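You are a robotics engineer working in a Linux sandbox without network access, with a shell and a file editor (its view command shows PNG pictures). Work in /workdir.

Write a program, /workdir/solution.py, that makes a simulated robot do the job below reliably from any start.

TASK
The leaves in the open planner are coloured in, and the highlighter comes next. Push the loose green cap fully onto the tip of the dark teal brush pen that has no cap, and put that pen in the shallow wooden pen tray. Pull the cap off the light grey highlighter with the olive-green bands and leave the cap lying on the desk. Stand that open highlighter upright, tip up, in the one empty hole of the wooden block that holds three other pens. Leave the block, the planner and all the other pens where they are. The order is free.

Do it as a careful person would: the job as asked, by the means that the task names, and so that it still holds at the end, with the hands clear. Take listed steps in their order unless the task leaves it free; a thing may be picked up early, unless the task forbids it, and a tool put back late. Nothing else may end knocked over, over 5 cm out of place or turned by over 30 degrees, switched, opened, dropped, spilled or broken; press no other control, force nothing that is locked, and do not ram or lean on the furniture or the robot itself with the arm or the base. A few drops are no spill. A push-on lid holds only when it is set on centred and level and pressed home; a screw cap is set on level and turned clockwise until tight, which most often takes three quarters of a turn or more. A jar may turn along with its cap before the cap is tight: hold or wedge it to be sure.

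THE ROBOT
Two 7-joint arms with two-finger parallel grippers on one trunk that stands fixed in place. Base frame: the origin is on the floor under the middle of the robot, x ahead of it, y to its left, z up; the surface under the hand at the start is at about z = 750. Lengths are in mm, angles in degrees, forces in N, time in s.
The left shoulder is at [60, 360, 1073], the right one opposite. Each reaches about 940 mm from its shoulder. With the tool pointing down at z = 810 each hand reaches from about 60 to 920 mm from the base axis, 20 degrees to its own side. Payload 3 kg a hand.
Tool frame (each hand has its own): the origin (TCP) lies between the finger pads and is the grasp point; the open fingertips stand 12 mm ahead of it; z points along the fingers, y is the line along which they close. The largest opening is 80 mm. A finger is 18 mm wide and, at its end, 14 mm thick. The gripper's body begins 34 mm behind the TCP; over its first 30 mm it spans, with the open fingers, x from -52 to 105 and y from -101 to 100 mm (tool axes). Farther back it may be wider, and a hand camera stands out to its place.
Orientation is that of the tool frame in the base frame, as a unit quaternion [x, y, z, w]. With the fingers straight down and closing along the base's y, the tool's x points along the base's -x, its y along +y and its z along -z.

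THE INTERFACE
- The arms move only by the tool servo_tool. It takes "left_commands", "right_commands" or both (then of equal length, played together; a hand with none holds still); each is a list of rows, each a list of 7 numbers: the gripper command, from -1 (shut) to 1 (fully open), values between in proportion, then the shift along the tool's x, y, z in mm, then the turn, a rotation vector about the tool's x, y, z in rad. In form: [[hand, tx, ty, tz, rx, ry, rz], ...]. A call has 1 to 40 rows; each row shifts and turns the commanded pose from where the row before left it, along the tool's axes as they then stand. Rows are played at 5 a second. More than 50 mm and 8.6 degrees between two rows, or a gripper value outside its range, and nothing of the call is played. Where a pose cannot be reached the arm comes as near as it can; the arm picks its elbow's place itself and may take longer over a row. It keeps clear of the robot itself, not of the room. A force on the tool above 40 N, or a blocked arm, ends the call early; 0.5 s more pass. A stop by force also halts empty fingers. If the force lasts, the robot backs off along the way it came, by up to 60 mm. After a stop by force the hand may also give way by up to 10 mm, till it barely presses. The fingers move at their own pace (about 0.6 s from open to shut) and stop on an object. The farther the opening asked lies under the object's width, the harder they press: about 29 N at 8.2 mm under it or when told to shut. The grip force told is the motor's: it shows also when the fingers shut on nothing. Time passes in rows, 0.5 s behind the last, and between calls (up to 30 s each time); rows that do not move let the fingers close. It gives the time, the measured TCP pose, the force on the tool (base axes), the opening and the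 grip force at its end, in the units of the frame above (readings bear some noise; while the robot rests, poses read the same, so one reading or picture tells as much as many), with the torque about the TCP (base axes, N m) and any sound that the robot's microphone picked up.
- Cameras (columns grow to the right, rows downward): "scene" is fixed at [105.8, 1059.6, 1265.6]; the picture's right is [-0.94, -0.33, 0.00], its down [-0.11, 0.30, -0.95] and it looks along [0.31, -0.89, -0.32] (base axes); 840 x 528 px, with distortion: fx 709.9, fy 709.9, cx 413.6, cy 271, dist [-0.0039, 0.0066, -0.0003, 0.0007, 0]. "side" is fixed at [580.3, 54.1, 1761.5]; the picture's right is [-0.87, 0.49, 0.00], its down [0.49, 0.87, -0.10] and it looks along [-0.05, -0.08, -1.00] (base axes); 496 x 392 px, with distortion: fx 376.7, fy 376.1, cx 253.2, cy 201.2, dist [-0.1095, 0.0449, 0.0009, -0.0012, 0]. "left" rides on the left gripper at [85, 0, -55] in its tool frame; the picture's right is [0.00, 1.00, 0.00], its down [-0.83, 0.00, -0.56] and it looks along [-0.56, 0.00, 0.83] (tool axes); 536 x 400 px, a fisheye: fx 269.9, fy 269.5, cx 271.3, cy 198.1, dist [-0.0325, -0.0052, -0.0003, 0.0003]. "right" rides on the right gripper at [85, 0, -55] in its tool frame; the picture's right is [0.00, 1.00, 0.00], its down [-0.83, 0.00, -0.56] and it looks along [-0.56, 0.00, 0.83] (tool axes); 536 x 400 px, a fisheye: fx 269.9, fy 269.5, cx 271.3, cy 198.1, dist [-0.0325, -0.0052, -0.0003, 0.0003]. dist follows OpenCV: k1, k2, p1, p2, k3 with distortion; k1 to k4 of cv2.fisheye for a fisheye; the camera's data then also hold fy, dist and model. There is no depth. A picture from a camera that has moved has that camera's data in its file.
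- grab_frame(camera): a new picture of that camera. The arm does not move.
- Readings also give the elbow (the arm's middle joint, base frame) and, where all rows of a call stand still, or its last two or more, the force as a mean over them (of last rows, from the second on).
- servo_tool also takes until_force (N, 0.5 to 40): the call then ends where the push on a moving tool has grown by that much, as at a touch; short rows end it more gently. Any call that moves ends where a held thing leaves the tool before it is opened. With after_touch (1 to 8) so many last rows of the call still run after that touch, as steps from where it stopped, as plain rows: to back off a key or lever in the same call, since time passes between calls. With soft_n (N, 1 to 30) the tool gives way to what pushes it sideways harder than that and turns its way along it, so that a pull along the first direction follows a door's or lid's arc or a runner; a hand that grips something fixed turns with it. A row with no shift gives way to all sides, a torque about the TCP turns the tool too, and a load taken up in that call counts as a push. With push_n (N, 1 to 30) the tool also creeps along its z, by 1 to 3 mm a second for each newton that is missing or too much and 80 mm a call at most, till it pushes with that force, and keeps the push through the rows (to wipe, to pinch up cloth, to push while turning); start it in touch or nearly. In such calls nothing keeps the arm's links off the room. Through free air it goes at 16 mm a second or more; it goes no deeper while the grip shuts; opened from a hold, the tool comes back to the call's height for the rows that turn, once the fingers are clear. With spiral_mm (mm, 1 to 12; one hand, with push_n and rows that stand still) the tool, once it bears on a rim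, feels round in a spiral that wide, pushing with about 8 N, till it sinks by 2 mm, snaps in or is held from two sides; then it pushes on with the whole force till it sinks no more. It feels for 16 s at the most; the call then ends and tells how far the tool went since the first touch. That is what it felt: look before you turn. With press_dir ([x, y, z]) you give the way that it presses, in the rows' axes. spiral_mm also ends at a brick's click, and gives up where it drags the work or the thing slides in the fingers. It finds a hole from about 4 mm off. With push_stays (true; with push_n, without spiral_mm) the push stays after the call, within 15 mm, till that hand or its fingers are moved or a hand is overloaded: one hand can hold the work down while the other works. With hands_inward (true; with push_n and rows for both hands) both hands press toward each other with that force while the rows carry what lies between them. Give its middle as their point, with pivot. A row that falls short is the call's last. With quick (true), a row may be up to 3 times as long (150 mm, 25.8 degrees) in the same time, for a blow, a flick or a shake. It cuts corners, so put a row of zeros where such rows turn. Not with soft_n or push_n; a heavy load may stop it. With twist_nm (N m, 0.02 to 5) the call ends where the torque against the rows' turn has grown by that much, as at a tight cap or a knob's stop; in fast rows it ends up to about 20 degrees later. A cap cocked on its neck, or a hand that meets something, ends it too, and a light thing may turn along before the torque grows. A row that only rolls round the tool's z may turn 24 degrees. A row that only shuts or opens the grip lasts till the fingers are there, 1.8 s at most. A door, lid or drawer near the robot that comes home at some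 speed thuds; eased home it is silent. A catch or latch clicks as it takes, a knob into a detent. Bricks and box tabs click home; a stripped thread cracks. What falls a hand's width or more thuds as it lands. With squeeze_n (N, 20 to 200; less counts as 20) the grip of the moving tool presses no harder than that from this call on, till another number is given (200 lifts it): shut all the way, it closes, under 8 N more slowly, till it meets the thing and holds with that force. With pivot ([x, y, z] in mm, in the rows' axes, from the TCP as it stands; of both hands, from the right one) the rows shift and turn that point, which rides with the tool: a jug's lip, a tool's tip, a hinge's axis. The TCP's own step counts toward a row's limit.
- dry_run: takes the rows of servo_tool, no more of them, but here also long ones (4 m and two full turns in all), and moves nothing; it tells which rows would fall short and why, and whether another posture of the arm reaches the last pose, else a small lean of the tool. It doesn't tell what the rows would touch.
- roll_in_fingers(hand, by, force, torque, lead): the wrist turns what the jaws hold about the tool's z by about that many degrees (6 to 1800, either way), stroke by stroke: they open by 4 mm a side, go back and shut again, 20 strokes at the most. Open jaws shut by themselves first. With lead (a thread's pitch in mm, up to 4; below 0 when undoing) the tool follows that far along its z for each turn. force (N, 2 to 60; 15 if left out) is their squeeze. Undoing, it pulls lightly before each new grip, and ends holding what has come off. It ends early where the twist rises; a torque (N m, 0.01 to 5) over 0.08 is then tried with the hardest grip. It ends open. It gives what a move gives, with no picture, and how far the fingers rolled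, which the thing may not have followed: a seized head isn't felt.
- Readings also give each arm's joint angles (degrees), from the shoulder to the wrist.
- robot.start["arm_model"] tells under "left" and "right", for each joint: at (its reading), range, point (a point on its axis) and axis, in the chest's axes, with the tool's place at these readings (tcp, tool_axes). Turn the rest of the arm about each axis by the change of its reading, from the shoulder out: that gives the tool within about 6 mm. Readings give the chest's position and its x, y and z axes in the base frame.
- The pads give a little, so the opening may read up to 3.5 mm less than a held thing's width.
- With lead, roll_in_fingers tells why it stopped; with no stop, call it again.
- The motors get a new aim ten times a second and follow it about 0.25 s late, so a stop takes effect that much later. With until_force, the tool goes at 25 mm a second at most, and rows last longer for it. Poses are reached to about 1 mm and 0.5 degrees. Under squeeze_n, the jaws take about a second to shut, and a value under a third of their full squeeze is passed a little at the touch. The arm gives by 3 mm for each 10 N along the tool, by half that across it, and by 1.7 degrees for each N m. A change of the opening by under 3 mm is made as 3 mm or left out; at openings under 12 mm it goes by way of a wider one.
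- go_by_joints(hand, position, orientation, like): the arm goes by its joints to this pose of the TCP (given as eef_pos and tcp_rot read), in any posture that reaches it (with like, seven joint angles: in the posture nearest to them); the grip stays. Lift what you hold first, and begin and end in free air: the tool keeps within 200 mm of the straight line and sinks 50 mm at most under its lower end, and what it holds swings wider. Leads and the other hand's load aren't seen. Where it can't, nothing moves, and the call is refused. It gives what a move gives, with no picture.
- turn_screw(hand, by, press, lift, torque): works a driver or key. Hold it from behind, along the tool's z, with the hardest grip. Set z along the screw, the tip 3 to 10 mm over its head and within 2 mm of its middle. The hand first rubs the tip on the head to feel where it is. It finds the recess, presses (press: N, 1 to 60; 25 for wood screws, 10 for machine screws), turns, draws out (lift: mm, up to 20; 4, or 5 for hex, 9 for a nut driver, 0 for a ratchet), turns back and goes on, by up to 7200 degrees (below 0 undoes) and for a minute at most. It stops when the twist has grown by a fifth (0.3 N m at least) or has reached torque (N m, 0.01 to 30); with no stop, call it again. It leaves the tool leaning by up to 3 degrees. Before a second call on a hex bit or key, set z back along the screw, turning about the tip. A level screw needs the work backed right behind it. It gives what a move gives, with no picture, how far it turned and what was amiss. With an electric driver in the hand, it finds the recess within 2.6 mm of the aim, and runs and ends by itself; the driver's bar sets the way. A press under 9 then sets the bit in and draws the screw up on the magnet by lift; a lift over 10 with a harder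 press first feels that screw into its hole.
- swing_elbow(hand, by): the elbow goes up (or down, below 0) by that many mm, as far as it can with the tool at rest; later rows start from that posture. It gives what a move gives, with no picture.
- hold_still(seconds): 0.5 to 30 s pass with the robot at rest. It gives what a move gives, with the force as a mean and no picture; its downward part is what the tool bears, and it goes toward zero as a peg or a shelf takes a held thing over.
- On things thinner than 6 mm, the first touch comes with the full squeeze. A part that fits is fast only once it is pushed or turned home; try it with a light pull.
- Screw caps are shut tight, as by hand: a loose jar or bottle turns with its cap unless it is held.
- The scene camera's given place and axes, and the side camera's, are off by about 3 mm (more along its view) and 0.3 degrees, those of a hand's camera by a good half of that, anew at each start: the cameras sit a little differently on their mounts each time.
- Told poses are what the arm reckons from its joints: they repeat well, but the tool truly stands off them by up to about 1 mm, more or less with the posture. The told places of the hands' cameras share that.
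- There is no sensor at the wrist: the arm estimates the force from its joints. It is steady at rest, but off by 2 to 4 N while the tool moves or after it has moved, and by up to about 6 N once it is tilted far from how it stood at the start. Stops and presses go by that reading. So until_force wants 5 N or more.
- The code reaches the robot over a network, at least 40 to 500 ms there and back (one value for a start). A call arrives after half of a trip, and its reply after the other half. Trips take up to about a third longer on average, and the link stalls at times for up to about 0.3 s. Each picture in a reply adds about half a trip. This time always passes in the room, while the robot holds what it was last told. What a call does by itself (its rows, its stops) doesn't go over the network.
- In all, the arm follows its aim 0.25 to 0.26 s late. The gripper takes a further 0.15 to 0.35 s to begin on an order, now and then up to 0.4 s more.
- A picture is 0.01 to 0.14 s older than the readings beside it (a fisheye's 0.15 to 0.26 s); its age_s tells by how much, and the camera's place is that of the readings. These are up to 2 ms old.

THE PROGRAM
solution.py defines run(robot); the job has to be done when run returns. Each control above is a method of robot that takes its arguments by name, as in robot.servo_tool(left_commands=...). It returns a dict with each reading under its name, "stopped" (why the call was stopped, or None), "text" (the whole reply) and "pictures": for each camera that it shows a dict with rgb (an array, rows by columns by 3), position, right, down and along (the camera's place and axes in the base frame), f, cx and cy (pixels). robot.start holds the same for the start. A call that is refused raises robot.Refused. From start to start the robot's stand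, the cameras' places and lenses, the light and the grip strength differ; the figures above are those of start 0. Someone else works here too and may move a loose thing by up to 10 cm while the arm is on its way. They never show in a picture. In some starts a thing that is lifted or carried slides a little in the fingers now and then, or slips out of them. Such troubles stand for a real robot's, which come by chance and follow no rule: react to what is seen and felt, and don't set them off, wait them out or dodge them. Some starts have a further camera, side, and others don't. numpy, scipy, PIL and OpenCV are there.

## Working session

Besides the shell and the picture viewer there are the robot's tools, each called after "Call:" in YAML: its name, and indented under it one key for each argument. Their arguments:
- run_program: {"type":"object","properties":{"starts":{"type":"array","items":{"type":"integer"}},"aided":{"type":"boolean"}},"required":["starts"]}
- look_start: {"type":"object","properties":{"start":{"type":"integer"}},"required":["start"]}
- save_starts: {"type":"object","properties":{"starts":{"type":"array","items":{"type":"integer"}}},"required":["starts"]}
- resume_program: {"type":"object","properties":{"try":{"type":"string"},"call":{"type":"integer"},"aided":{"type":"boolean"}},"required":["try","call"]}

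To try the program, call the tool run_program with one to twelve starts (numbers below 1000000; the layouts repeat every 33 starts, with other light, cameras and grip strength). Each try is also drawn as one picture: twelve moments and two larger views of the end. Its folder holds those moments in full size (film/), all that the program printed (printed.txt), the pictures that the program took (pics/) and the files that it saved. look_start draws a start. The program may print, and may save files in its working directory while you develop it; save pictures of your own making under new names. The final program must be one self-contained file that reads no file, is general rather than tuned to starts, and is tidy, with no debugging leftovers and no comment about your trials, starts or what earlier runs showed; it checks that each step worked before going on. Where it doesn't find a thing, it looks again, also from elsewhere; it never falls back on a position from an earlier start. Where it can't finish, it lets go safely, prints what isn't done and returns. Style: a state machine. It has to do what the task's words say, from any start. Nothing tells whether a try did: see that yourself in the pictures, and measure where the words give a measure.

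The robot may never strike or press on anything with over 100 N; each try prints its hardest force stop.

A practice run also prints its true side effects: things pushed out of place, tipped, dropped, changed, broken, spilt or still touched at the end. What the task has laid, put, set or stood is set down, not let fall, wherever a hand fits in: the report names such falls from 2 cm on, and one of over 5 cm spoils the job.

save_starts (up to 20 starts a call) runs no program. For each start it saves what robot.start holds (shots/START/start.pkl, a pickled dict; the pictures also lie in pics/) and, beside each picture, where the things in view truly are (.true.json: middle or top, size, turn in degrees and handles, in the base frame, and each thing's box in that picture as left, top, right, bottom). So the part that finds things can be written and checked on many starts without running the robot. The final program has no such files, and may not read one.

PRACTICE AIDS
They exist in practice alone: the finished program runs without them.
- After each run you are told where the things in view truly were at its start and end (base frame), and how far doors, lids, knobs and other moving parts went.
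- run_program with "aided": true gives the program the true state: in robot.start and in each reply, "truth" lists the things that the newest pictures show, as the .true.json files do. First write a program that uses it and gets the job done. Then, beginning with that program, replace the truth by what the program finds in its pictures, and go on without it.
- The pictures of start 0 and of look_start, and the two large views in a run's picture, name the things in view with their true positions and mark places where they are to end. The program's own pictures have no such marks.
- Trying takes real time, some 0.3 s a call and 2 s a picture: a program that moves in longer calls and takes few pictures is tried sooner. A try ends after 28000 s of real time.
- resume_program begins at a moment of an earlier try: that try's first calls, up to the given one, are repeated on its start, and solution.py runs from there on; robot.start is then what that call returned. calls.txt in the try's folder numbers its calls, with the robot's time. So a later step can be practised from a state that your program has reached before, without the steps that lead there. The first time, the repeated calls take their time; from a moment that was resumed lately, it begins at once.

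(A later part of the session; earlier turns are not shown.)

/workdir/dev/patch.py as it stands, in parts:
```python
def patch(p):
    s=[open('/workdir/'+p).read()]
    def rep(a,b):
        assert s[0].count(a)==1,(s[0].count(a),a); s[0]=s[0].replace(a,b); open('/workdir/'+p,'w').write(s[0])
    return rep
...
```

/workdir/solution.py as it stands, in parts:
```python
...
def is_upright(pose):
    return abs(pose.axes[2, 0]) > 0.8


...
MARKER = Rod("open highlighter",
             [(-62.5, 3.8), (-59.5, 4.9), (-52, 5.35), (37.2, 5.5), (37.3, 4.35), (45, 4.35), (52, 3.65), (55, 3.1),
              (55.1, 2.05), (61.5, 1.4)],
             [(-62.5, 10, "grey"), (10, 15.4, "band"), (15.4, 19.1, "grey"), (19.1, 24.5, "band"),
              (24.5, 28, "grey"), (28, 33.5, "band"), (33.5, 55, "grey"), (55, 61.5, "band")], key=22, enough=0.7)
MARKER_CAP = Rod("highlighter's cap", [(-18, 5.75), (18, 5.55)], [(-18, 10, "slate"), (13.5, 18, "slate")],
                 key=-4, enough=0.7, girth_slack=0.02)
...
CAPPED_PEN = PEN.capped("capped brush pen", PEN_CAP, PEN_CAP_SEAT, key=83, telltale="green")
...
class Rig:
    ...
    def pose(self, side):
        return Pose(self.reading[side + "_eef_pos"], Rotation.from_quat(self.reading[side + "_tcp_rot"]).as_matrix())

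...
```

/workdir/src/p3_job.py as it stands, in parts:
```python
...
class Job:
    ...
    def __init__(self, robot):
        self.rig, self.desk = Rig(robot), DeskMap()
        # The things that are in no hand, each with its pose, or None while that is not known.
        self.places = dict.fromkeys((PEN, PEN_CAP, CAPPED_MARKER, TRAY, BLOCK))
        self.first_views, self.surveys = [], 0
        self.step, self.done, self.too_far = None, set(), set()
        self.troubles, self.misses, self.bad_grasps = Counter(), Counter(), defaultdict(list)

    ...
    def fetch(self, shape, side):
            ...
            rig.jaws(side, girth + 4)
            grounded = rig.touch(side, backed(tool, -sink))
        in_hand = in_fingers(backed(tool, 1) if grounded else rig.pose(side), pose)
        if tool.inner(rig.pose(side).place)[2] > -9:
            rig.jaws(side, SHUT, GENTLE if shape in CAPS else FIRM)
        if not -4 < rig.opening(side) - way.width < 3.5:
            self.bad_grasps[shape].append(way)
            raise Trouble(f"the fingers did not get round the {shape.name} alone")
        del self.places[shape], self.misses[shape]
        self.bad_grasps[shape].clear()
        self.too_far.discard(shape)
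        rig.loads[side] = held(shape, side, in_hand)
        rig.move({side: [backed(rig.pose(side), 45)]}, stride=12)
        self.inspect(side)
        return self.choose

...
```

```bash
cd /workdir && sed -n 298,450p src/p3_job.py
```

```text
        for side in SIDES:
            if not rig.loads[side] and rig.grips[side] == SHUT:
                rig.release(side)
        rig.part()
        for side in SIDES:
            rig.untwist(side)
        return self.choose

    # ---- finding things

    def best_sighting(self, views, shape):
        """The best sighting of a thing on the desk; the more often it was missed, the odder the ways it may lie."""
        misses = self.misses[shape]
        enough = shape.enough - 0.02 * min(misses, 4)

        def scans(pitch, crowded=False):
            return [(s.score * s.share, s) for view in views for s in scan(view, shape, pitch, crowded)
                    if s.score * s.share > enough and not self.is_other(s)]

        found = scans(0)
        if self.places[shape]:
            known = [sight(view, Guess(shape, self.places[shape], shape.slack)) for view in views]
            found += [(s.score + 0.02, s) for s in known if s.score > enough - 0.08 and s.share > 0.4]
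        if shape in CAPS and misses:
            found += scans(90) + scans(-90)
        if shape in HOLDS and misses > 1 and not found:
            found = scans(0, crowded=True)
        return max(found, key=lambda pair: pair[0], default=(0, None))[1]

    def is_other(self, sighting):
        """What the job has made or let fall is not to be mistaken for a look-alike that lay there from the start."""
        guess = sighting.guess._replace(pose=sighting.pose)
        if guess.shape in (CAPPED_PEN, MARKER, MARKER_CAP) or guess.crowded or is_upright(guess.pose):
            before = (sight(view, guess) for view in self.first_views)
            return any(s.share > 0.5 and s.score > sighting.score - 0.25 for s in before)
        return False

    def find(self, view, shape):
        sighting = self.best_sighting([view], shape)
        self.places[shape] = sighting and sighting.pose
        if not sighting:
            self.misses[shape] += 1
            raise Trouble(f"the {shape.name} is not where it was")
        return sighting

    def overlook(self, side, point, heading, ahead=-20.0):
        """A picture from above a point, the wrist as near that heading as it turns with ease."""
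        easy = easy_heading(side, point)
        heading = easy + np.clip(wrap(heading - easy), -150, 150)
        pose = Pose(point + ahead * level(heading), attitude(heading, 12))
        self.rig.travel({side: raised(side, pose)})
        view = self.rig.look(side)
        self.desk.update(view)
        return view

    def survey(self, wanted):
        """Look the desk over for all that is missing, each time from other viewpoints."""
        rig, views = self.rig, []
        for x, y, height, pitch in VIEWPOINTS[self.surveys % len(VIEWPOINTS)]:
            rig.travel({side: Pose((x, np.copysign(y, SHOULDERS[side][1]), DESK + height), attitude(180, pitch))
                        for side in SIDES})
            views += [rig.look(side) for side in SIDES]
        self.surveys += 1
        self.first_views = self.first_views or views
        for view in views:
            self.desk.update(view)
        for shape in [shape for shape, pose in self.places.items() if not pose]:
            sighting = self.best_sighting(views, shape)
            self.places[shape] = sighting and sighting.pose
            self.misses[shape] += not sighting
        if not self.places[wanted]:
            raise Trouble(f"the {wanted.name} is nowhere to be seen")
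        return self.choose

    def spot(self, length=0.0, sides=(), reach=EASY_SPAN):
        """Bare desk near the workplace: for these hands to reach down to or, with none named, for both held level."""
        cells, block = self.desk.cells, self.places[BLOCK]
        excess = [span(side, cells) - reach for side in sides]
        if block:  # the wrist of a level hand stands far out behind it
            excess.append((220 if sides else 420) - np.linalg.norm(cells - block.place, axis=-1))
        cost = np.linalg.norm(cells - WORKPLACE, axis=-1) + 20 * np.maximum(excess, 0).sum(axis=0)
        return self.desk.spot(length, cost, self.places[TRAY])

    def sight_load(self, view, load):
        """A sighting of a held thing, which may have slid in the fingers; None if it does not show."""
        found = [s for s in [sight(view, load)] if s.share > 0.05]
        if not found or found[0].score < HELD_SURE:
            loose = load._replace(slack=load.slack * np.array([4, 1, 1, 1, 2, 1]))
            found += [s for s in (sight(view, pivoted(loose, slope)) for slope in (-15, 0, 15)) if s.share > 0.15]
        found = [s for s in found if s.score > HELD_ENOUGH]
        return max(found, key=lambda s: s.score + 0.1 * (s.guess is load), default=None)

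    def adopt(self, sightings):
        """Take over the poses that fit these sightings best, for things in a hand and on the desk alike."""
        sightings = list(filter(None, sightings))
        poses = fuse(sightings)
        for shape, side in ((s.guess.shape, s.guess.hand) for s in sightings):
            if side:
                self.rig.loads[side] = held(shape, side, poses[shape])
            else:
                self.places[shape] = poses[shape]

    def inspect(self, side):
        """Measure with a hand's own camera how it holds its load; one that does not show has sagged end on to it."""
        load = self.rig.loads[side]
        if is_end_to_end(load.pose):
            return
        view = self.rig.look(side)
        sighting = self.sight_load(view, load)
        if load.shape is CAPPED_PEN:
            self.check_cap(view, load, sighting.score if sighting else HELD_ENOUGH)
        if sighting:
            self.adopt([sighting])
        else:
            self.rig.loads[side] = pivoted(load, END_ON)

    def check_cap(self, view, load, score):
        """Notice it if the bare brush pen fits a picture much better than the capped one does."""
        uncapped = self.sight_load(view, load._replace(shape=PEN))
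        if uncapped and uncapped.score > score + 0.2:
            self.adopt([uncapped])
            self.places[PEN_CAP] = None
            self.done -= {"mate", "press"}
            raise Trouble("the cap has come off the pen")

    def check_hold(self, side):
        if not is_handy(self.rig.loads[side]):
            raise Trouble(f"the {self.rig.loads[side].shape.name} has slid in the fingers")

    # ---- taking and laying

    def plan_grasp(self, side, sighting):
        """The handiest grasp that has room and is within reach; those like one that has failed come later."""
        view, shape, pose = sighting.view, sighting.guess.shape, sighting.pose
        tray, block, failed = self.places[TRAY], self.places[BLOCK], self.bad_grasps[shape]
        tray = tray and sight(view, Guess(TRAY, tray, TRAY.slack)).pose
        tools = {way: grasp_tool(shape, pose, way) for way in grasps(shape, pose)}
        if block:
            tools = {way: tool for way, tool in tools.items()
                     if clears(tool, block) and not runs_into(shape, tool * in_fingers(tool, pose), block)}
        costs = {way: way.cost + crowding(view, tool, way.width + way.gape, tray) + 3 * likeness(way, failed)
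                 for way, tool in tools.items() if twist(side, tool) < FULL_TWIST}
        for way in sorted(costs, key=costs.get)[:40]:
            if self.rig.reaches(side, tools[way]):
                return way
        self.too_far ^= {shape}
        raise Trouble(f"the {shape.name} is out of the {side} hand's reach")

    def fetch(self, shape, side):
        rig, pose = self.rig, self.places[shape]
        rig.grips[side] = WIDE
        heading = azimuth_of(pose.axes[:, 0]) + 100 * self.misses[shape]
        sighting = self.find(self.overlook(side, pose.place, heading, 100 if is_upright(pose) else -20), shape)
```

```bash
cd /workdir && cat src/p0_head.py src/p2_rig.py
```

```text
"""Cap the brush pen and lay it in the tray; uncap the highlighter and stand it in the block.

Lengths are in mm, angles in degrees, forces in N.
"""
from collections import Counter, defaultdict, namedtuple
from functools import partial
from itertools import product

import cv2
import numpy as np
from scipy.optimize import least_squares
from scipy.spatial.transform import Rotation

DESK = 750.0
UP = np.array([0.0, 0.0, 1.0])
SIDES = ("left", "right")


# ---------------------------------------------------------------- geometry

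def unit(vector):
    return vector / (np.linalg.norm(vector, axis=-1, keepdims=True) + 1e-9)


def level(azimuth):
    """The level unit vector with this azimuth."""
    return np.array([np.cos(np.radians(azimuth)), np.sin(np.radians(azimuth)), 0.0])


def azimuth_of(vector):
    return np.degrees(np.arctan2(vector[1], vector[0]))


def wrap(angle):
    return (angle + 180.0) % 360.0 - 180.0


def turn(rotation_vector):
    return Rotation.from_rotvec(rotation_vector, degrees=True).as_matrix()


def attitude(heading, pitch=0.0, lean=0.0):
    """Axes with z down and x at the heading; pitch lifts x, lean rolls about the heading."""
    return Rotation.from_euler("ZXY", [heading, lean, -pitch], degrees=True).as_matrix() * [1, -1, -1]


def angles_of(axes):
    """Heading, pitch and lean: the inverse of attitude()."""
    heading, lean, pitch = Rotation.from_matrix(axes * [1, -1, -1]).as_euler("ZXY", degrees=True)
    return np.array([heading, -pitch, lean])


class Pose:
    """A place and three axes, the columns of a matrix."""

    def __init__(self, place=(0.0, 0.0, 0.0), axes=np.eye(3)):
        self.place = np.array(place, float)
        self.axes = np.array(axes, float)

    def __mul__(self, other):
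        return Pose(self.outer(other.place), self.axes @ other.axes)

    def inverse(self):
        return Pose(self.inner(np.zeros(3)), self.axes.T)

    def outer(self, points):
        return np.asarray(points) @ self.axes.T + self.place

    def inner(self, points):
        return (np.asarray(points) - self.place) @ self.axes

    def along(self, distance):
        """The point at this distance along the x axis."""
        return self.place + distance * self.axes[:, 0]

    def shifted(self, shift):
        return Pose(self.place + shift, self.axes)

    def nudged(self, change):
        """Shifted along and turned about its own axes."""
        return self * Pose(change[:3], turn(change[3:6]))


def is_upright(pose):
    return abs(pose.axes[2, 0]) > 0.8



# ---------------------------------------------------------------- the arms

SHOULDERS = {"left": np.array([60.0, 360.0, 0.0]), "right": np.array([60.0, -360.0, 0.0])}
INWARD = {"left": 270.0, "right": 90.0}  # the heading of a level hand that points at the other one
OUTWARD = {"left": 1.0, "right": -1.0}  # the sign of y on a hand's own side
RESTS = {"left": (690.0, 100.0), "right": (650.0, -280.0)}
EASY_SPAN, FULL_SPAN, FULL_TWIST = 770.0, 840.0, 172.0
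BERTH = 220.0  # the least distance at which two hands can turn freely
WIDE, SHUT = 80.0, 0.0
GENTLE, FIRM = 20.0, 200.0  # limits of the squeeze
FINGERTIP, FINGER_HALF, WRIST = 12.0, 9.0, 210.0


class Trouble(Exception):
    """A step did not work as it should."""


class Blocked(Trouble):
    """An arm could not follow its rows."""


def other(side):
    return SIDES[side == "left"]


def is_level(pose):
    return pose.axes[2, 2] > -0.5


def span(side, point):
    """The level distance of a point from a shoulder."""
    return np.linalg.norm((point - SHOULDERS[side])[..., :2], axis=-1)


def easy_heading(side, point):
    """The heading of a hand that points down over this point with its wrist in mid range."""
    return azimuth_of(point - SHOULDERS[side]) + (135.0 if side == "left" else 225.0)


def steering(side, pose):
    """Heading, pitch and lean, the heading counted within the range through which the wrist turns."""
    angles = angles_of(pose.axes)
    middle = INWARD[side] if is_level(pose) else easy_heading(side, pose.place)
    angles[0] = middle + wrap(angles[0] - middle)
    return angles


def twist(side, pose):
    """How far a pose turns the wrist from mid range."""
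    return abs(steering(side, pose)[0] - easy_heading(side, pose.place))


def backed(pose, distance):
    return pose.shifted(-distance * pose.axes[:, 2])


def strain(side, pose):
    """The cost of a pose that twists the wrist or all but stretches the arm."""
    return twist(side, pose) + 10 * max(span(side, backed(pose, WRIST).place) + 30 - FULL_SPAN, 0)


def raised(side, pose):
    """The pose well within reach, at a height where the hand and its load clear all that is on the desk."""
    rise = max(DESK + (260 if is_level(pose) else 190) - pose.place[2], 0)
    wrist = backed(pose, WRIST).place
    beyond = max(span(side, wrist) - EASY_SPAN, 0)
    return pose.shifted(rise * UP - beyond * level(azimuth_of(wrist - SHOULDERS[side])))


def resting(side, hand_level):
    """Where a hand waits, and tips between pointing down and level: far from the desk's edges."""
    axes = attitude(INWARD[side], 90) if hand_level else attitude(INWARD[side] - 45 * OUTWARD[side])
    return raised(side, Pose((*RESTS[side], DESK), axes))


class Rig:
    """Both arms, what they hold and what the microphone heard."""

    def __init__(self, robot):
        self.robot, self.reading = robot, robot.start
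        self.grips = dict.fromkeys(SIDES, WIDE)
        self.loads = dict.fromkeys(SIDES)
        self.dropped, self.sounds = {}, ""
        self.mounts = {}
        for side in SIDES:
            picture = robot.start["pictures"][side]
            camera = Pose(picture["position"], np.transpose([picture[axis] for axis in ("right", "down", "along")]))
            self.mounts[side] = self.pose(side).inverse() * camera

    def pose(self, side):
        return Pose(self.reading[side + "_eef_pos"], Rotation.from_quat(self.reading[side + "_tcp_rot"]).as_matrix())

    def opening(self, side):
        return self.reading[side + "_opening"]

    def load_pose(self, side):
        return self.pose(side) * self.loads[side].pose

    def tool_for(self, side, pose):
        """The pose of the tool that gives its load this pose."""
        return pose * self.loads[side].pose.inverse()

    def look(self, side):
        picture = self._call(self.robot.grab_frame, camera=side)["pictures"][side]
        hands = {name: Hand(self.pose(name), self.opening(name), self.loads[name]) for name in SIDES}
        return View(side, picture, self.pose(side) * self.mounts[side], hands)

    def _call(self, control, **arguments):
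        try:
            reply = control(**arguments)
        except self.robot.Refused as refusal:
            raise Trouble(f"a call was refused: {refusal}") from refusal
        self.sounds += " ".join(line for line in reply["text"].splitlines() if line.startswith("heard"))
        return reply

    def _rows(self, side, path, stride, swing=7.5):
        rows, here = [], self.pose(side)
        for goal in path:
            start, angles = here.place, steering(side, here)
            shift, change = goal.place - start, steering(side, goal) - angles
            count = int(np.ceil(max(np.linalg.norm(shift) / stride, np.linalg.norm(change) / swing, 0.1)))
            for part in np.arange(1, count + 1) / count:
                there = Pose(start + part * shift, attitude(*(angles + part * change)))
                step, here = here.inverse() * there, there
                rows.append([*step.place, *Rotation.from_matrix(step.axes).as_rotvec()])
        return rows

    def _commands(self, side, rows):
        return {side + "_commands": [[self.grips[side] / 40 - 1, *map(float, row)] for row in rows]}

    def _play(self, rows, still, **options):
        """Play rows and then some that stand still; gives the reason if that ended early."""
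        count = max(map(len, rows.values())) + still
        for first in range(0, count, 40):
            commands = {}
            for side, own in rows.items():
                commands.update(self._commands(side, (own + [[0] * 6] * (count - len(own)))[first:first + 40]))
            self.reading = self._call(self.robot.servo_tool, **commands, **options)
            self.check_loads()
            if "out of reach" in self.reading["text"]:
                raise Blocked("an arm cannot go where it was sent")
            if self.reading["stopped"]:
                return self.reading["stopped"]
        return None

    def check_loads(self):
        lost = [side for side in SIDES if self.loads[side] and self.opening(side) < 4]
        for side in lost:
            self.dropped[self.loads[side].shape] = self.load_pose(side)
            self.loads[side] = None
        if lost:
            raise Trouble(f"the {lost[0]} hand has lost its load")

    def move(self, paths, stride=35.0):
        """Lead one hand or both straight from each pose of its path to the next."""
        stopped = self._play({side: self._rows(side, path, stride) for side, path in paths.items()}, still=2)
        if stopped:
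            raise Trouble(stopped)

    def shift(self, side, shift, stride=15.0):
        self.move({side: [self.pose(side).shifted(shift)]}, stride)

    def touch(self, side, goal, force=5.0, stride=1.0):
        """Creep toward a pose; true if the hand or its load met something on the way."""
        return bool(self._play({side: self._rows(side, [goal], stride)}, still=0, until_force=force))

    def jaws(self, side, opening, squeeze=FIRM):
        self.grips[side] = opening
        if self._play({side: []}, still=4, squeeze_n=squeeze):
            self._play({side: []}, still=4)

    def release(self, side):
        self.loads[side] = None
        self.jaws(side, min(self.opening(side) + 13, WIDE))

    def route(self, side, goal):
        here = self.pose(side)
        tipping = [resting(side, is_level(pose)) for pose in (here, goal)] if is_level(here) != is_level(goal) else []
        return [raised(side, here), *tipping, raised(side, goal), goal]

    def lead(self, side, poses):
        """By how much a hand stands farther to its own side than all these poses."""
        return min(OUTWARD[side] * (self.pose(side).place[1] - pose.place[1]) for pose in poses)

    def travel(self, goals):
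        """Take the hands up, across and down to their goals; one that has none or is in the way makes way first."""
        if self.lead("left", [self.pose("right")]) < BERTH:
            self.part()
        for side, goal in goals.items():
            route = self.route(side, goal)
            if other(side) not in goals or self.lead(other(side), route) < BERTH:
                self.make_way(other(side), route)
        self.move({side: self.route(side, goal) for side, goal in goals.items()})

    def make_way(self, side, poses, gap=1.5 * BERTH):
        """Take a hand up and to its rest, or so much farther out that it keeps this gap from the poses."""
        here, outward = self.pose(side), OUTWARD[side]
        out = max(outward * RESTS[side][1], *(outward * pose.place[1] + gap for pose in poses))
        goal = resting(side, is_level(here) and out < 440)
        goal.place[1] = outward * out
        if outward * here.place[1] < out - 25 or here.place[2] < goal.place[2] - 25:
            self.move({side: self.route(side, goal)})

    def part(self):
        """Take the hands apart, the higher one first; one that is held up steps out and tries again."""
        for side in sorted(SIDES, key=lambda side: -self.pose(side).place[2]):
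            gap = BERTH * (0.7 if is_level(self.pose(side)) else 1.5)
            try:
                self.make_way(side, [self.pose(other(side))], gap)
            except Blocked:
                self.shift(side, (0, 60 * OUTWARD[side], 40))
                self.make_way(side, [self.pose(other(side))], gap)

    def untwist(self, side):
        """Bring a shoulder that has wound itself up over many moves back to mid range."""
        if abs(self.reading[side + "_joint angles"][2]) > 80:
            self.shift(side, 70 * UP, stride=25)
            place, rotation, joints = (self.reading[side + key] for key in ("_eef_pos", "_tcp_rot", "_joint angles"))
            self.reading = self._call(self.robot.go_by_joints, hand=side, position=place, orientation=rotation,
                                      like=[0, 20, 0, *joints[3:]])
            self.check_loads()

    def reaches(self, side, goal):
        """Whether a hand can come to a pose along its fingers, with a little reach to spare."""
        goal = goal.shifted(6 * level(azimuth_of(goal.place - SHOULDERS[side])))
        rows = self._rows(side, self.route(side, backed(goal, 60)) + [goal], stride=200, swing=30)
        return "would fall short" not in self._call(self.robot.dry_run, **self._commands(side, rows))["text"]
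```

```bash
cd /workdir && cat src/p1_vision.py
```

```text
# ---------------------------------------------------------------- pictures

# The range of each paint in log R/G, log G/B and log brightness against the desk.
PAINTS = {
    "teal": ((-1.0, -0.19), (-0.2, 0.14), (-2.4, -0.05)),
    "green": ((-0.22, -0.07), (0.14, 0.6), (-1.7, 0.1)),
    "brush": ((-0.1, 0.03), (0.0, 0.3), (-1.6, -0.15)),
    "grey": ((-0.09, 0.09), (-0.1, 0.2), (-0.75, 0.3)),
    "band": ((-0.05, 0.11), (0.33, 0.85), (-1.3, 0.3)),
    "slate": ((-0.16, -0.03), (-0.12, 0.08), (-1.1, 0.05)),
    "wood": ((0.13, 0.36), (0.3, 0.8), (-0.7, 0.6)),
    "paper": ((-0.08, 0.05), (-0.12, 0.14), (-0.25, 9.0)),
    "pale": ((0.1, 0.19), (0.21, 0.34), (-0.3, 0.6)),
    "dark": ((-0.04, 1.0), (-1.0, 1.5), (-9.0, -0.55)),
}
PAINT_FADE = np.array([0.08, 0.1, 0.3])
DESK_TINT = np.array([0.21, 0.48])

Hand = namedtuple("Hand", "pose opening load")


def hand_boxes(opening):
    """Boxes in the tool frame that hide what lies behind them: body, pads and finger links."""
    half = opening / 2
    boxes = [((-32, -100, -100), (26, 100, -36))]
    for low, high in (((-10, half, -11), (10, half + 16, 13)), ((-10, half + 9, -40), (11, half + 29, -5))):
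        boxes += [(low, high), ((low[0], -high[1], low[2]), (high[0], -low[1], high[2]))]
    return boxes


class View:
    """A picture from a hand's camera, with a map of how well each pixel matches each paint."""

    def __init__(self, side, picture, camera, hands):
        self.side, self.camera, self.hands = side, camera, hands
        self.focal = np.array([picture["f"], picture["fy"]])
        self.centre = np.array([picture["cx"], picture["cy"]])
        self.bend = np.r_[picture["dist"][3::-1], 1.0]
        self.rgb = cv2.GaussianBlur(np.asarray(picture["rgb"], np.float32), (0, 0), 0.7)
        self.maps = self._paint_maps()

    def _rays(self):
        """Roughly the direction in which each pixel looks, in the camera's axes."""
        bearings = (np.dstack(np.indices(self.rgb.shape[:2])[::-1]) - self.centre) / self.focal
        angles = np.linalg.norm(bearings, axis=2, keepdims=True)
        return np.dstack([bearings * np.sinc(angles / np.pi), np.cos(angles)])

    def _paint_maps(self):
        logs = np.log(self.rgb + 4)
        tone = np.dstack([-np.diff(logs, axis=2), logs.mean(axis=2)])
        glare = self.rgb[..., 0] > 247
        desk = (np.abs(tone[..., :2] - DESK_TINT) < (0.17, 0.25)).all(axis=2) & (tone[..., 2] > 4) & ~glare
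        desk &= self._rays() @ self.camera.axes[2] < -0.25  # in warm light the walls have much the same tint
        tone -= np.median(tone[desk], axis=0) - np.r_[DESK_TINT, 0] if desk.mean() > 0.02 else (0, 0, 4.8)
        tone[glare, 0] = 0.45 * tone[glare, 1]
        maps = {}
        for name, ranges in PAINTS.items():
            low, high = np.transpose(ranges)
            maps[name] = np.clip(1 - np.maximum(low - tone, tone - high) / PAINT_FADE, 0, 1).prod(axis=2)
        maps["thing"] = 1 - np.maximum(maps["wood"], maps["paper"])
        slope = sum(cv2.Sobel(logs, -1, k, 1 - k, scale=0.125) ** 2 for k in (0, 1)).mean(axis=2)
        maps["edge"] = slope / (slope + 0.04 ** 2)
        maps["shade"] = np.clip(0.3 + (cv2.GaussianBlur(tone[..., 2], (0, 0), 4) - tone[..., 2]) / 0.2, 0, 1)
        return {name: image.astype(np.float32) for name, image in maps.items()}

    def project(self, points, camera=None):
        rays = (camera or self.camera).inner(points)
        aside = np.hypot(rays[..., :1], rays[..., 1:2]) + 1e-9
        angle = np.arctan2(aside, rays[..., 2:])
        return rays[..., :2] / aside * angle * np.polyval(self.bend, angle ** 2) * self.focal + self.centre

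    def paint_at(self, paint, points):
        return sample(self.maps[paint], self.project(points))

    def sees(self, points, through=None):
        """Which points lie in the picture, hidden neither by a hand nor by its load (but for hand `through`)."""
        pixels = self.project(points)
        seen = ((pixels > 2) & (pixels < np.array(self.rgb.shape[1::-1]) - 3)).all(axis=-1)
        seen &= unit(self.camera.inner(points))[..., 2] > 0.52
        for side, hand in self.hands.items():
            blinds = [(hand.pose, box) for box in hand_boxes(hand.opening)]
            if hand.load and side != through:
                rod = hand.load.shape
                blinds.append((hand.pose * hand.load.pose, ((rod.rear, -7, -5), (rod.front, 7, 5))))
            for frame, (low, high) in blinds:
                eye = frame.inner(self.camera.place)
                rays = frame.inner(points) - eye + 1e-9
                first, second = (low - eye) / rays, (high - eye) / rays
                enter, leave = np.minimum(first, second).max(axis=-1), np.maximum(first, second).min(axis=-1)
                seen &= (enter > leave) | (enter > 1) | (leave < 0)
        return seen

    def pixel_size(self, point):
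        return np.linalg.norm(point - self.camera.place) / self.focal[0]


def sample(image, pixels):
    pixels = np.asarray(pixels, np.float32)
    return cv2.remap(image, pixels[..., 0], pixels[..., 1], cv2.INTER_LINEAR)


def grid(xs, ys, z):
    """Points on a level plane, as an array of len(xs) by len(ys)."""
    return np.stack(np.meshgrid(xs, ys, [z], indexing="ij"), axis=-1)[:, :, 0].astype(float)


# ---------------------------------------------------------------- shapes
#
# A shape gives, in its own frame and for a camera at `eye`,
#   probes: groups of points that show a paint (weight above 0) or don't (below 0),
#   marks:  points on its outline, each with the directions across and along the outline.
# A search over a whole picture starts from its `key`, a point and a paint, with the origin at
# height `rest` over the desk; it goes in steps of `grain` and through `sweep` degrees, and a
# score of `enough` counts as found.

Probe = namedtuple("Probe", "paint weight points")


class Rod:
    """A pen or a cap: a radius and paints along its x axis; a telltale paint sets it apart from look-alikes."""

    rest, grain, sweep, slack = 10.0, 2.0, 360, (4, 3, 6, 0, 4, 3)

    def __init__(self, name, profile, paints, key, enough, girth_slack=0.01, telltale=None):
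        self.name, self.profile, self.paints, self.telltale = name, profile, paints, telltale
        self.enough, self.girth_slack = enough, girth_slack
        self.key = next((np.array([key, 0.0, 0.0]), paint) for low, high, paint in paints if low <= key <= high)
        self.stations, self.radii = np.transpose(profile)
        self.rear, self.front = self.stations[[0, -1]]
        self.length = self.front - self.rear

    def capped(self, name, cap, middle, key, telltale=None):
        """This pen with the middle of a cap at the given station."""
        mouth = middle + cap.rear
        profile = [(s, r) for s, r in self.profile if s <= mouth] + [(s + middle + 0.01, r) for s, r in cap.profile]
        paints = [(low, min(high, mouth), paint) for low, high, paint in self.paints if low < mouth]
        paints += [(low + middle, high + middle, paint) for low, high, paint in cap.paints]
        return Rod(name, profile, paints, key, self.enough, cap.girth_slack, telltale)

    def beyond(self, station):
        """The part of this pen between a station and its tip."""
        profile = [(station, self.radius(station))] + [(s, r) for s, r in self.profile if s > station]
        paints = [(max(low, station), high, paint) for low, high, paint in self.paints if high > station]
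        return Rod(self.name, profile, paints, self.key[0][0], self.enough)

    def radius(self, station):
        return np.interp(station, self.stations, self.radii)

    def _surface(self, eye, stations, across, extra=0.0):
        """Points on the side that faces the eye; across runs from -1 to 1 between the outlines."""
        facing = unit(eye * [0, 1, 1])
        sideways = np.cross([1, 0, 0], facing)
        stations = np.asarray(stations, float)[:, None]
        radius = self.radius(stations) + extra
        return np.vstack([stations * [1, 0, 0] + radius * (k * sideways + np.sqrt(1 - k * k) * facing)
                          for k in across])

    def _end(self, eye, outward, beyond=0.0):
        """Where the outline crosses the axis at the rear (outward -1) or the front (1)."""
        stations, rims = np.tile(self.stations, 2), np.r_[self.radii, -self.radii]
        last = np.argmax(outward * np.arctan2(stations - eye[0], np.hypot(*eye[1:]) - rims))
        return np.array([[stations[last] + outward * beyond, 0, 0]]) + rims[last] * unit(eye * [0, 1, 1])

    def probes(self, eye, pixel, lying):
        margin = 0.8 + 1.2 * pixel
        groups = []
        for low, high, paint in self.paints:
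            count = int(np.clip((high - low) / 4, 2, 24))
            stations = low + (high - low) * (np.arange(count) + 0.5) / count
            weight = np.sqrt(high - low) * (2.2 if paint == self.telltale else 1)
            groups.append(Probe(paint, weight, self._surface(eye, stations, (-0.5, 0, 0.5))))
            groups.append(Probe(paint, -0.7 * weight, self._surface(eye, stations, (-1, 1), margin)))
        for outward, paint in ((-1, self.paints[0][2]), (1, self.paints[-1][2])):
            groups.append(Probe(paint, -4.0, np.vstack([self._end(eye, outward, margin + k) for k in (0, 2, 5)])))
        outline = self._surface(eye, np.linspace(self.rear + 1, self.front - 1, 24), (-1, 1))
        groups.append(Probe("edge", 0.5 * credit(groups), outline))
        for outward in (-1, 1) if lying else ():
            beyond = [self._end(eye, outward, margin + k) + [0, y, 0] for k in (1, 4, 8, 13) for y in (-4, 0, 4)]
            groups.append(Probe("thing", -0.3 * credit(groups), np.vstack(beyond)))
        return groups

    def marks(self, eye):
        # Stations at even steps in the picture, and none at a shoulder.
        distance = np.hypot(*eye[1:])
        bearings = np.arctan2([self.rear + 2 - eye[0], self.front - 2 - eye[0]], distance)
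        stations = eye[0] + distance * np.tan(np.arange(*bearings, 0.015))
        stations = stations[np.abs(self.radius(stations + 1.5) - self.radius(stations - 1.5)) < 0.75]
        sides = self._surface(eye, stations, (-1, 1))
        rings = [a[1] for a, b in zip(self.paints, self.paints[1:]) if a[2] != b[2] and a[1] == b[0]]
        crossings = np.vstack(3 * [self._end(eye, -1), self._end(eye, 1)] + [self._surface(eye, rings, (-0.3, 0, 0.3))])
        ahead = self._surface(eye, stations + 1, (-1, 1)) - sides
        sideways = np.cross([1, 0, 0], unit(eye * [0, 1, 1]))
        return (np.vstack([sides, crossings]), np.vstack([unit(sides * [0, 1, 1]), [[1, 0, 0]] * len(crossings)]),
                np.vstack([ahead, [sideways] * len(crossings)]))


def rectangle(half_x, half_y, z, count, middle_x=0.0):
    """Points round a level rectangle, each with the directions out of it and along its side."""
    points, directions = [], []
    for k in np.linspace(-1, 1, count + 2)[1:-1]:
        for sign in (-1, 1):
            points += [(middle_x + sign * half_x, k * half_y, z), (middle_x + k * half_x, sign * half_y, z)]
            directions += [(sign, 0, 0), (0, sign, 0)]
    return np.array(points), np.array(directions, float), np.cross(UP, directions)


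class Tray:
    """The shallow pen tray, its x axis along the pens."""

    name, enough, girth_slack = "pen tray", 0.7, 0.0
    rest, grain, sweep, slack = 0.0, 4.0, 180, (4, 4, 0, 0, 0, 1.5)
    half, wall, floor, top = np.array([104.0, 125.0]), 5.0, 5.0, 16.0
    key = (np.array([99.0, 120.0, 16.0]), "edge")

    def ring(self, outside, count=10):
        return rectangle(*(self.half + outside), self.top, count)

    def probes(self, eye, pixel, lying):
        rim = self.ring(-self.wall / 2)[0]
        return [Probe("edge", 1.0, self.ring(-self.wall)[0]), Probe("shade", 1.0, self.ring(-self.wall - 2)[0]),
                Probe("wood", 0.7, rim), Probe("edge", 0.5, self.ring(0)[0]), Probe("shade", -1.0, rim),
                Probe("edge", -1.0, self.ring(10)[0]), Probe("wood", 0.5, self.ring(22)[0])]

    def marks(self, eye):
        return self.ring(-self.wall, 20)


class Block:
    """The wooden block, its x axis along the row of holes and toward the empty one."""

    name, enough, girth_slack = "wooden block", 0.8, 0.0
    rest, grain, sweep, slack = 0.0, 2.5, 360, (3, 3, 0, 0, 0, 3)
    half, top, depth, pen_top = np.array([56.0, 23.0]), 58.0, 54.0, 140.0
    hole, hole_half, pens = np.array([39.0, 0.0, 58.0]), 7.0, (-39.0, -13.0, 13.0)
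    key = (hole, "dark")

    def rim(self, outside, count):
        return rectangle(self.hole_half + outside, self.hole_half + outside, self.top, count, self.hole[0])

    def probes(self, eye, pixel, lying):
        shafts = np.array([(x, 0, z) for x in self.pens for z in np.linspace(self.top + 8, self.pen_top - 6, 7)])
        beside = np.cross(UP, unit((eye - shafts) * [1, 1, 0]))
        return [Probe("dark", 1.0, self.rim(-3.5, 2)[0]), Probe("dark", 1.0, shafts[:14]),
                Probe("pale", 2.0, self.rim(4.0, 3)[0]), Probe("thing", 1.0, shafts[14:]),
                Probe("teal", -2.0, shafts), Probe("edge", 1.0, self.rim(0, 3)[0]),
                Probe("edge", 1.0, np.vstack([shafts - 5.5 * beside, shafts + 5.5 * beside])),
                Probe("pale", 2.0, rectangle(*(self.half - 5), self.top, 6)[0]),
                Probe("wood", 1.0, rectangle(*(self.half + 12), self.top, 6)[0])]

    def marks(self, eye):
        return [np.vstack(pair) for pair in zip(self.rim(0, 5), rectangle(*self.half, self.top, 3))]

    def solid(self):
        """Points on the block and its pens, to keep the hands away from."""
        pens = [(x, 0, z) for x in self.pens for z in np.linspace(self.top, self.pen_top, 9)]
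        return np.vstack([rectangle(*self.half, z, 9)[0] for z in (15, 35, self.top)] + [pens])


PEN = Rod("brush pen",
          [(-89, 3.9), (-45, 4.95), (0, 5.05), (51, 5.05), (51.1, 4.25), (62, 4.25), (63.5, 4.4), (77.6, 2.6),
           (77.7, 2.45), (84, 1.6), (89.2, 0.35)],
          [(-89, -75, "teal"), (-75, 51, "teal"), (51, 77.6, "teal"), (77.6, 87, "brush")],
          key=0, enough=0.8, telltale="brush")
PEN_CAP = Rod("green cap", [(-24, 6.7), (0, 6.5), (22, 6.1), (23.6, 5.5)],
              [(-24, -7.2, "teal"), (-7.2, 23.6, "green")], key=8, enough=0.8, girth_slack=0.04)
MARKER = Rod("open highlighter",
             [(-62.5, 3.8), (-59.5, 4.9), (-52, 5.35), (37.2, 5.5), (37.3, 4.35), (45, 4.35), (52, 3.65), (55, 3.1),
              (55.1, 2.05), (61.5, 1.4)],
             [(-62.5, 10, "grey"), (10, 15.4, "band"), (15.4, 19.1, "grey"), (19.1, 24.5, "band"),
              (24.5, 28, "grey"), (28, 33.5, "band"), (33.5, 55, "grey"), (55, 61.5, "band")], key=22, enough=0.7)
MARKER_CAP = Rod("highlighter's cap", [(-18, 5.75), (18, 5.55)], [(-18, 10, "slate"), (13.5, 18, "slate")],
                 key=-4, enough=0.7, girth_slack=0.02)
PEN_CAP_SEAT, MARKER_CAP_SEAT = 75.0, 55.4
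CAPPED_PEN = PEN.capped("capped brush pen", PEN_CAP, PEN_CAP_SEAT, key=83, telltale="green")
CAPPED_MARKER = MARKER.capped("highlighter", MARKER_CAP, MARKER_CAP_SEAT, key=22)
TRAY, BLOCK = Tray(), Block()


# ---------------------------------------------------------------- fitting shapes to pictures

# A shape with a guess at its pose (in the base frame, or in the tool frame of `hand`) and the
# slack of that guess: shifts along and turns about the shape's own axes. A `crowded` one may
# lie against or on top of other things.
Guess = namedtuple("Guess", "shape pose slack hand crowded", defaults=[None, False])
Edges = namedtuple("Edges", "points outward pixels normals weights")
Sighting = namedtuple("Sighting", "view guess pose edges score outline share", defaults=[0, 0, 0])

CAMERA_SLACK = np.array([1.5, 1.5, 1.5, 0.2, 0.2, 0.2])
SWELL_SLACK = 0.25  # pixels by which blur makes outlines swell or shrink


def carrier(view, guess):
    return view.hands[guess.hand].pose if guess.hand else Pose()


def visible(view, guess, pose, points):
    """A held thing lies midway between the pads, wherever the camera's error seems to put it."""
    if guess.hand:
        pose = Pose(pose.place * [1, 0, 1], pose.axes)
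    return view.sees((carrier(view, guess) * pose).outer(points), through=guess.hand)


def credit(groups):
    return sum(max(group.weight, 0) for group in groups) + 1e-6


def probes_for(guess, eye, pixel, lying):
    return [group for group in guess.shape.probes(eye, pixel, lying)
            if not guess.crowded or group.weight > 0 or group.paint == guess.shape.key[1]]


def visible_probes(view, guess, pose):
    """The probes that the camera can see, and their share of all."""
    placed = carrier(view, guess) * pose
    eye = placed.inner(view.camera.place)
    lying = not guess.hand and not is_upright(placed)
    groups = probes_for(guess, eye, view.pixel_size(placed.place), lying)
    seen = np.split(visible(view, guess, pose, np.vstack([group.points for group in groups])),
                    np.cumsum([len(group.points) for group in groups]))
    kept = []
    for (paint, weight, points), mask in zip(groups, seen):
        if guess.hand:  # at a grazing angle a pen only mirrors the desk, and end on it has no sides
            mask = mask & (np.abs(unit(points - eye)[:, 0]) < (0.93 if paint == "edge" else 0.79))
        if mask.any():
            kept.append(Probe(paint, weight * mask.mean(), points[mask]))
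    return kept, credit(kept) / credit(groups)


def match(view, groups, pose, changes):
    """For each change of the pose, how well the picture shows the probes: 1 at best."""
    turns = turn(changes[:, 3:6])
    total = np.zeros(len(changes))
    for group in groups:
        points = pose.outer(group.points @ turns.transpose(0, 2, 1) + changes[:, None, :3])
        total += group.weight * view.paint_at(group.paint, points).mean(axis=1)
    return total / credit(groups)


def settle(view, guess):
    """The pose near the guess that matches the picture best, by ever narrower random sampling."""
    random = np.random.default_rng(0)
    start = carrier(view, guess) * guess.pose
    mean, spread = np.zeros(6), np.eye(6)
    for _ in range(14):
        groups, _ = visible_probes(view, guess, guess.pose.nudged(mean * guess.slack))
        tries = random.multivariate_normal(mean, spread, 400)
        merit = match(view, groups, start, tries * guess.slack) - 0.006 * (tries ** 2).sum(axis=1)
        best = tries[np.argsort(-merit)[:25]]
        mean, spread = best.mean(axis=0), 0.7 * np.cov(best.T) + 0.3 * spread
    return guess.pose.nudged(mean * guess.slack)


def find_edges(view, guess, pose):
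    """For each visible mark, the strongest edge near where the pose puts it."""
    placed = carrier(view, guess) * pose
    points, across, along = guess.shape.marks(placed.inner(view.camera.place))
    seen, outward = visible(view, guess, pose, points), across[:, 0] == 0
    pixels, beside, ahead = (view.project(placed.outer(points + step)) for step in (0, across, along))
    tangents = unit(ahead - pixels)
    normals = beside - pixels - ((beside - pixels) * tangents).sum(axis=1, keepdims=True) * tangents
    # The search goes 5 pixels either way, and at least 3 mm for an end or a ring.
    strides = unit(normals) * np.maximum(0.6 * np.linalg.norm(normals, axis=1) * ~outward, 1)[:, None]
    steps = np.arange(-5.0, 5.1, 0.25)
    colours = sample(view.rgb, pixels[:, None] + steps[:, None] * strides[:, None])
    slope = np.linalg.norm(colours[:, 4:] - colours[:, :-4], axis=2)
    steps = steps[2:-2]
    peak = np.argmax(slope * np.exp(-(steps / 3.0) ** 2 / 2), axis=1)
    near = np.abs(steps - steps[peak, None]) <= 1.5
    strength = (slope * near).max(axis=1)
    crest = np.maximum(slope - 0.6 * strength[:, None], 0) * near + 1e-9
    pixels = pixels + ((crest * steps).sum(axis=1) / crest.sum(axis=1))[:, None] * strides
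    return Edges(*(column[seen] for column in (points, outward, pixels, unit(normals), strength / (strength + 15))))


def fuse(sightings, cameras_err=True):
    """The poses that explain the edges of all the sightings at once, one for each shape."""
    guesses = {s.guess.shape: s.guess for s in sightings}
    sides = sorted({s.view.side for s in sightings})
    slack = np.array([np.r_[g.slack, g.shape.girth_slack] for g in guesses.values()]
                     + [np.r_[CAMERA_SLACK * cameras_err, SWELL_SLACK]] * len(sides))

    def changes_of(x):
        return dict(zip([*guesses, *sides], x.reshape(slack.shape) * slack))

    def misfit(x, softness):
        changes, parts = changes_of(x), [x]
        for view, guess, _, edges, *_ in sightings:
            change, error = changes[guess.shape], changes[view.side]
            pose = carrier(view, guess) * guesses[guess.shape].pose.nudged(change)
            points = pose.outer(edges.points * (1 + change[6] * np.array([0, 1, 1])))
            off = ((view.project(points, view.camera.nudged(error)) - edges.pixels) * edges.normals).sum(axis=1)
            off += error[6] * edges.outward
            parts.append(edges.weights * np.sign(off) * softness * np.sqrt(np.log1p((off / softness) ** 2)) / 0.8)
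        return np.concatenate(parts)

    x = np.zeros(slack.size)
    for softness in (6.0, 0.8):
        x = least_squares(misfit, x, args=(softness,), max_nfev=15).x
    return {shape: guess.pose.nudged(changes_of(x)[shape]) for shape, guess in guesses.items()}


def sight(view, guess, search=True):
    """Look for a shape near a guess in one picture; without a search, only its edges are followed."""
    loose = guess._replace(slack=np.hypot(guess.slack, [1.5, 1.5, 1.0, 0, 0.2, 0.2]))
    pose = settle(view, loose) if search else guess.pose
    for _ in range(2):
        near = loose._replace(pose=pose, slack=np.minimum(loose.slack, 3))
        pose = fuse([Sighting(view, near, pose, find_edges(view, guess, pose))], False)[guess.shape]
    groups, share = visible_probes(view, guess, pose)
    score, outline = (match(view, some, carrier(view, guess) * pose, np.zeros((1, 6)))[0]
                      for some in (groups, [group for group in groups if group.paint == "edge"]))
    return Sighting(view, guess, pose, find_edges(view, guess, pose), score, outline, share)


def shows(sighting):
    """Whether a thing is where it was expected; from close by, glare may wash out its paints but not its outline."""
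    return sighting.score + sighting.outline > 0.95


def scan(view, shape, pitch=0.0, crowded=False, count=3):
    """Sightings of a shape anywhere on the desk in a picture; with a pitch of 90 either way it stands on end."""
    stance = Pose((0, 0, shape.length / 2), attitude(0, pitch)) if pitch else Pose((0, 0, 8 * crowded))
    key, paint = stance.outer(shape.key[0]), shape.key[1]
    span = np.arange(-400, 400, shape.grain)
    cells = grid(view.camera.place[0] + span, view.camera.place[1] + span, DESK + shape.rest + key[2])
    seeds = cells[view.paint_at(paint, cells) > 0.4]
    seeds = seeds[view.sees(seeds) & (np.linalg.norm(seeds - view.camera.place, axis=1) < 520)]
    if not len(seeds):
        return []
    seeds = np.random.default_rng(0).permutation(seeds)[:4000]
    guess = Guess(shape, stance, shape.slack, crowded=crowded)
    eye = stance.inner((250, 0, 300) if pitch else (0, 0, 400))
    groups = [group._replace(points=stance.outer(group.points)) for group in probes_for(guess, eye, 1.0, not pitch)]
    sieves = [group for group in groups if group.weight > 0][:4]
    reach = max(np.linalg.norm(group.points - key, axis=1).max() for group in groups)
    changes = []
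    for heading in np.arange(0, shape.sweep, np.degrees(2 * shape.grain / reach)):
        axes = turn(heading * UP)
        places, merit = seeds - axes @ key, 0.0
        for (paint, _, points), keep in zip(sieves, (1200, 400, 150, 60)):
            merit = merit + view.paint_at(paint, places[:, None] + points[::len(points) // 7 + 1] @ axes.T).mean(axis=1)
            best = np.argsort(-merit)[:keep]
            places, merit = places[best], merit[best]
        changes.append(np.hstack([places, np.tile(heading * UP, (len(places), 1))]))
    changes = np.vstack(changes)
    merit = match(view, groups, Pose(), changes)
    found = []
    while len(found) < count and merit.max() > 0.3:
        best = changes[np.argmax(merit)]
        found.append(sight(view, guess._replace(pose=Pose().nudged(best) * stance)))
        same = (np.linalg.norm(changes[:, :2] - best[:2], axis=1) < 20) & (np.abs(wrap(changes[:, 5] - best[5])) < 30)
        merit[same] = 0
    return sorted(found, key=lambda s: -s.score)
```

```bash
cd /workdir && cp -r src src_036 && cat > /tmp/p.py <<'EOF'
exec(open('dev/patch.py').read()); rep=patch('src/p3_job.py')
rep('''        self.first_views, self.surveys = [], 0
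''','''        self.first_views, self.homes, self.surveys = [], {}, 0
''')
rep('''        """What the job has made or let fall is not to be mistaken for a look-alike that lay there from the start."""
        guess = sighting.guess._replace(pose=sighting.pose)
        if guess.shape in (CAPPED_PEN, MARKER, MARKER_CAP) or guess.crowded or is_upright(guess.pose):
''','''        """What the job has made or moved is not to be mistaken for a look-alike that lay there from the start."""
        guess = sighting.guess._replace(pose=sighting.pose)
        moved = np.linalg.norm(self.homes.get(guess.shape, guess.pose).place - guess.pose.place) > 30
        if moved or guess.shape in (CAPPED_PEN, MARKER, MARKER_CAP) or guess.crowded or is_upright(guess.pose):
''')
rep('''        del self.places[shape], self.misses[shape]
''','''        self.homes.setdefault(shape, self.places.pop(shape))
        del self.misses[shape]
''')
EOF
python3 /tmp/p.py; cat dev/patch.py; cat dev/build.sh; cat dev/hook.py; dev/build.sh final; awk 'length>120' solution.py; wc solution.py; python3 -m pyflakes solution.py 2>&1 | head
```

```text
def patch(p):
    s=[open('/workdir/'+p).read()]
    def rep(a,b):
        assert s[0].count(a)==1,(s[0].count(a),a); s[0]=s[0].replace(a,b); open('/workdir/'+p,'w').write(s[0])
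    return rep
def between(p,a,b):
    s=open('/workdir/'+p).read(); i=s.index(a); return s[i:s.index(b,i)]
#!/bin/bash
cd /workdir; cat src/p0_head.py src/p1_vision.py src/p2_rig.py src/p3_job.py > solution.py
[ "$1" = final ] || cat dev/hook.py $2 >> solution.py
python3 -m pyflakes solution.py 2>/dev/null; python3 -c "import ast;ast.parse(open('solution.py').read())"; wc -l solution.py


# ======================= development hook (not part of the final program)
import pickle as _pk, traceback as _tb, time as _tm
np.set_printoptions(precision=1, suppress=True, linewidth=200)
_N = [0]; _T = {}; _R = [None]; _CALLS = [0]
def _t():
    return "%5.1f c%d" % (_R[0].reading.get("time_s", 0), _CALLS[0])
def _pp(p):
    return "%s az%.0f el%.0f" % (p.place, azimuth_of(p.axes[:, 0]), np.degrees(np.arcsin(np.clip(p.axes[2, 0], -1, 1))))
_call0 = Rig._call
def _call(self, control, **kw):
    _CALLS[0] += 1
    r = _call0(self, control, **kw)
    t = r.get("truth") or []
    _T["now"] = t["things"] if isinstance(t, dict) else t
    for l in r["text"].splitlines():
        if l.startswith("heard"): print("      ", l)
    if r.get("stopped") and "as much as was asked" not in r["stopped"]: print("      ", _t(), "STOP", r["stopped"][:230], [r[s + "_force"] for s in SIDES if s + "_commands" in kw])
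    if "fall short" in r["text"]: print("       DRY", r["text"][:110])
    for l in r["text"].splitlines():
        if "out of reach" in l: print("       SHORT", l[:250])
    if r.get("pictures") and "camera" in kw:
        _N[0] += 1
        pic = r["pictures"][kw["camera"]]
        _pk.dump(dict(pic=pic, cam=kw["camera"], truth=_T["now"], loads={s: l and (l.shape.name, l.pose.place, l.pose.axes) for s, l in self.loads.items()},
                      state={k: v for k, v in self.reading.items() if k not in ("pictures", "truth")}), open("v%02d.pkl" % _N[0], "wb"))
    return r
Rig._call = _call
_look0 = Rig.look
def _look(self, side):
    v = _look0(self, side); v.n = _N[0]; v.truth = {t["name"]: t for t in _T["now"]}
    return v
Rig.look = _look
_NAMES = {"brush pen": "sage brush pen", "capped brush pen": "sage brush pen", "green cap": "sage pen cap", "highlighter": "olive highlighter",
          "open highlighter": "olive highlighter", "highlighter's cap": "olive highlighter cap"}
_sight0, _scan0, _fuse0, _quiet = sight, scan, fuse, [0]
def _show(s, tag):
    placed = carrier(s.view, s.guess) * s.pose
    t = s.view.truth.get(_NAMES.get(s.guess.shape.name))
    print("    %s v%02d%s %-17s %.2f/%.1f %s o%.1f%s" % (tag, s.view.n, s.view.side[0], s.guess.shape.name + ("*" if s.guess.hand else ""), s.score, s.share, _pp(s.pose), s.outline,
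          " err%s" % (placed.place - t["centre"]) if t else ""))
def sight(view, guess, search=True):
    _quiet[0] += 1; s = _sight0(view, guess, search); _quiet[0] -= 1
    if not _quiet[0]: _show(s, "see ")
    return s
def scan(view, shape, pitch=0.0, crowded=False, count=3):
    _quiet[0] += 1; found = _scan0(view, shape, pitch, crowded, count); _quiet[0] -= 1
    for s in found[:2]:
        if s.score * s.share > shape.enough - 0.1: _show(s, "scaC" if crowded else "scan")
    return found
def fuse(sightings, cameras_err=True):
    out = _fuse0(sightings, cameras_err)
    if not _quiet[0]:
        for shape, pose in out.items():
            s = [s for s in sightings if s.guess.shape is shape][-1]; t = s.view.truth.get(_NAMES.get(shape.name))
            print("    fuse", shape.name, _pp(pose), " err%s" % ((carrier(s.view, s.guess) * pose).place - t["centre"]) if t else "")
    return out
_touch0, _jaws0, _move0 = Rig.touch, Rig.jaws, Rig.move
def _touch(self, side, goal, force=5.0, stride=1.0):
    r = _touch0(self, side, goal, force, stride); print("   ", _t(), "touch", side, r, "at", self.pose(side).place, "off", self.pose(side).place - goal.place); return r
def _jaws(self, side, opening, squeeze=FIRM):
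    _jaws0(self, side, opening, squeeze); print("   ", _t(), "jaws", side, round(opening), self.opening(side), self.reading[side + "_finger_force"])
def _move(self, paths, stride=35.0):
    _move0(self, paths, stride)
    for side, path in paths.items():
        e = self.pose(side).place - path[-1].place; a = np.degrees(Rotation.from_matrix(self.pose(side).axes.T @ path[-1].axes).magnitude())
        if np.linalg.norm(e) > 2.5 or a > 1.2: print("   ", _t(), "MOVE ERR", side, path[-1].place, e, round(a, 1), self.reading[side + "_joint angles"])
Rig.touch, Rig.jaws, Rig.move = _touch, _jaws, _move
def _wrap(name):
    f = getattr(Job, name)
    def g(self, *a):
        print(_t(), name.upper(), *[getattr(x, "name", x) for x in a]); return f(self, *a)
    setattr(Job, name, g)
for _n in "recover survey fetch put_down mate press stow uncap lay_cap stand look_in_hole withdraw".split(): _wrap(_n)
_other0 = Job.is_other
def _other(self, s):
    _quiet[0] += 1; r = _other0(self, s); _quiet[0] -= 1
    if r: print("    (look-alike)", s.pose.place)
    return r
Job.is_other = _other
_spot0 = Job.spot
def _spot(self, length=0.0, sides=(), reach=EASY_SPAN):
    p = _spot0(self, length, sides, reach); print("    spot", length, _pp(p)); return p
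Job.spot = _spot
_plan0 = Job.plan_grasp
def _plan(self, side, sighting):
    _quiet[0] += 1
    try: w = _plan0(self, side, sighting)
    finally: _quiet[0] -= 1
    print("    GRASP", [round(float(x), 1) for x in w]); return w
Job.plan_grasp = _plan
def can_turn(side, tool): return twist(side, tool) < FULL_TWIST
def run(robot):
    job = Job(robot); _R[0] = job.rig
    try: job.run()
    except Exception: print(_tb.format_exc())
    print(" " * 2600)
    print("END", _t(), dict(job.troubles), sorted(job.done))
_lane0 = free_lane
def free_lane(view, tray):
    l = _lane0(view, tray); print("    lane", _pp(tray * l)); return l
_untw0 = Rig.untwist
def _untw(self, side):
    j = self.reading[side + "_joint angles"]; _untw0(self, side)
    if j != self.reading[side + "_joint angles"]: print("   ", _t(), "UNTWIST", side, j, self.reading[side + "_joint angles"])
Rig.untwist = _untw
1508 solution.py
 1508  8852 74659 solution.py
python3.13: No module named pyflakes
```

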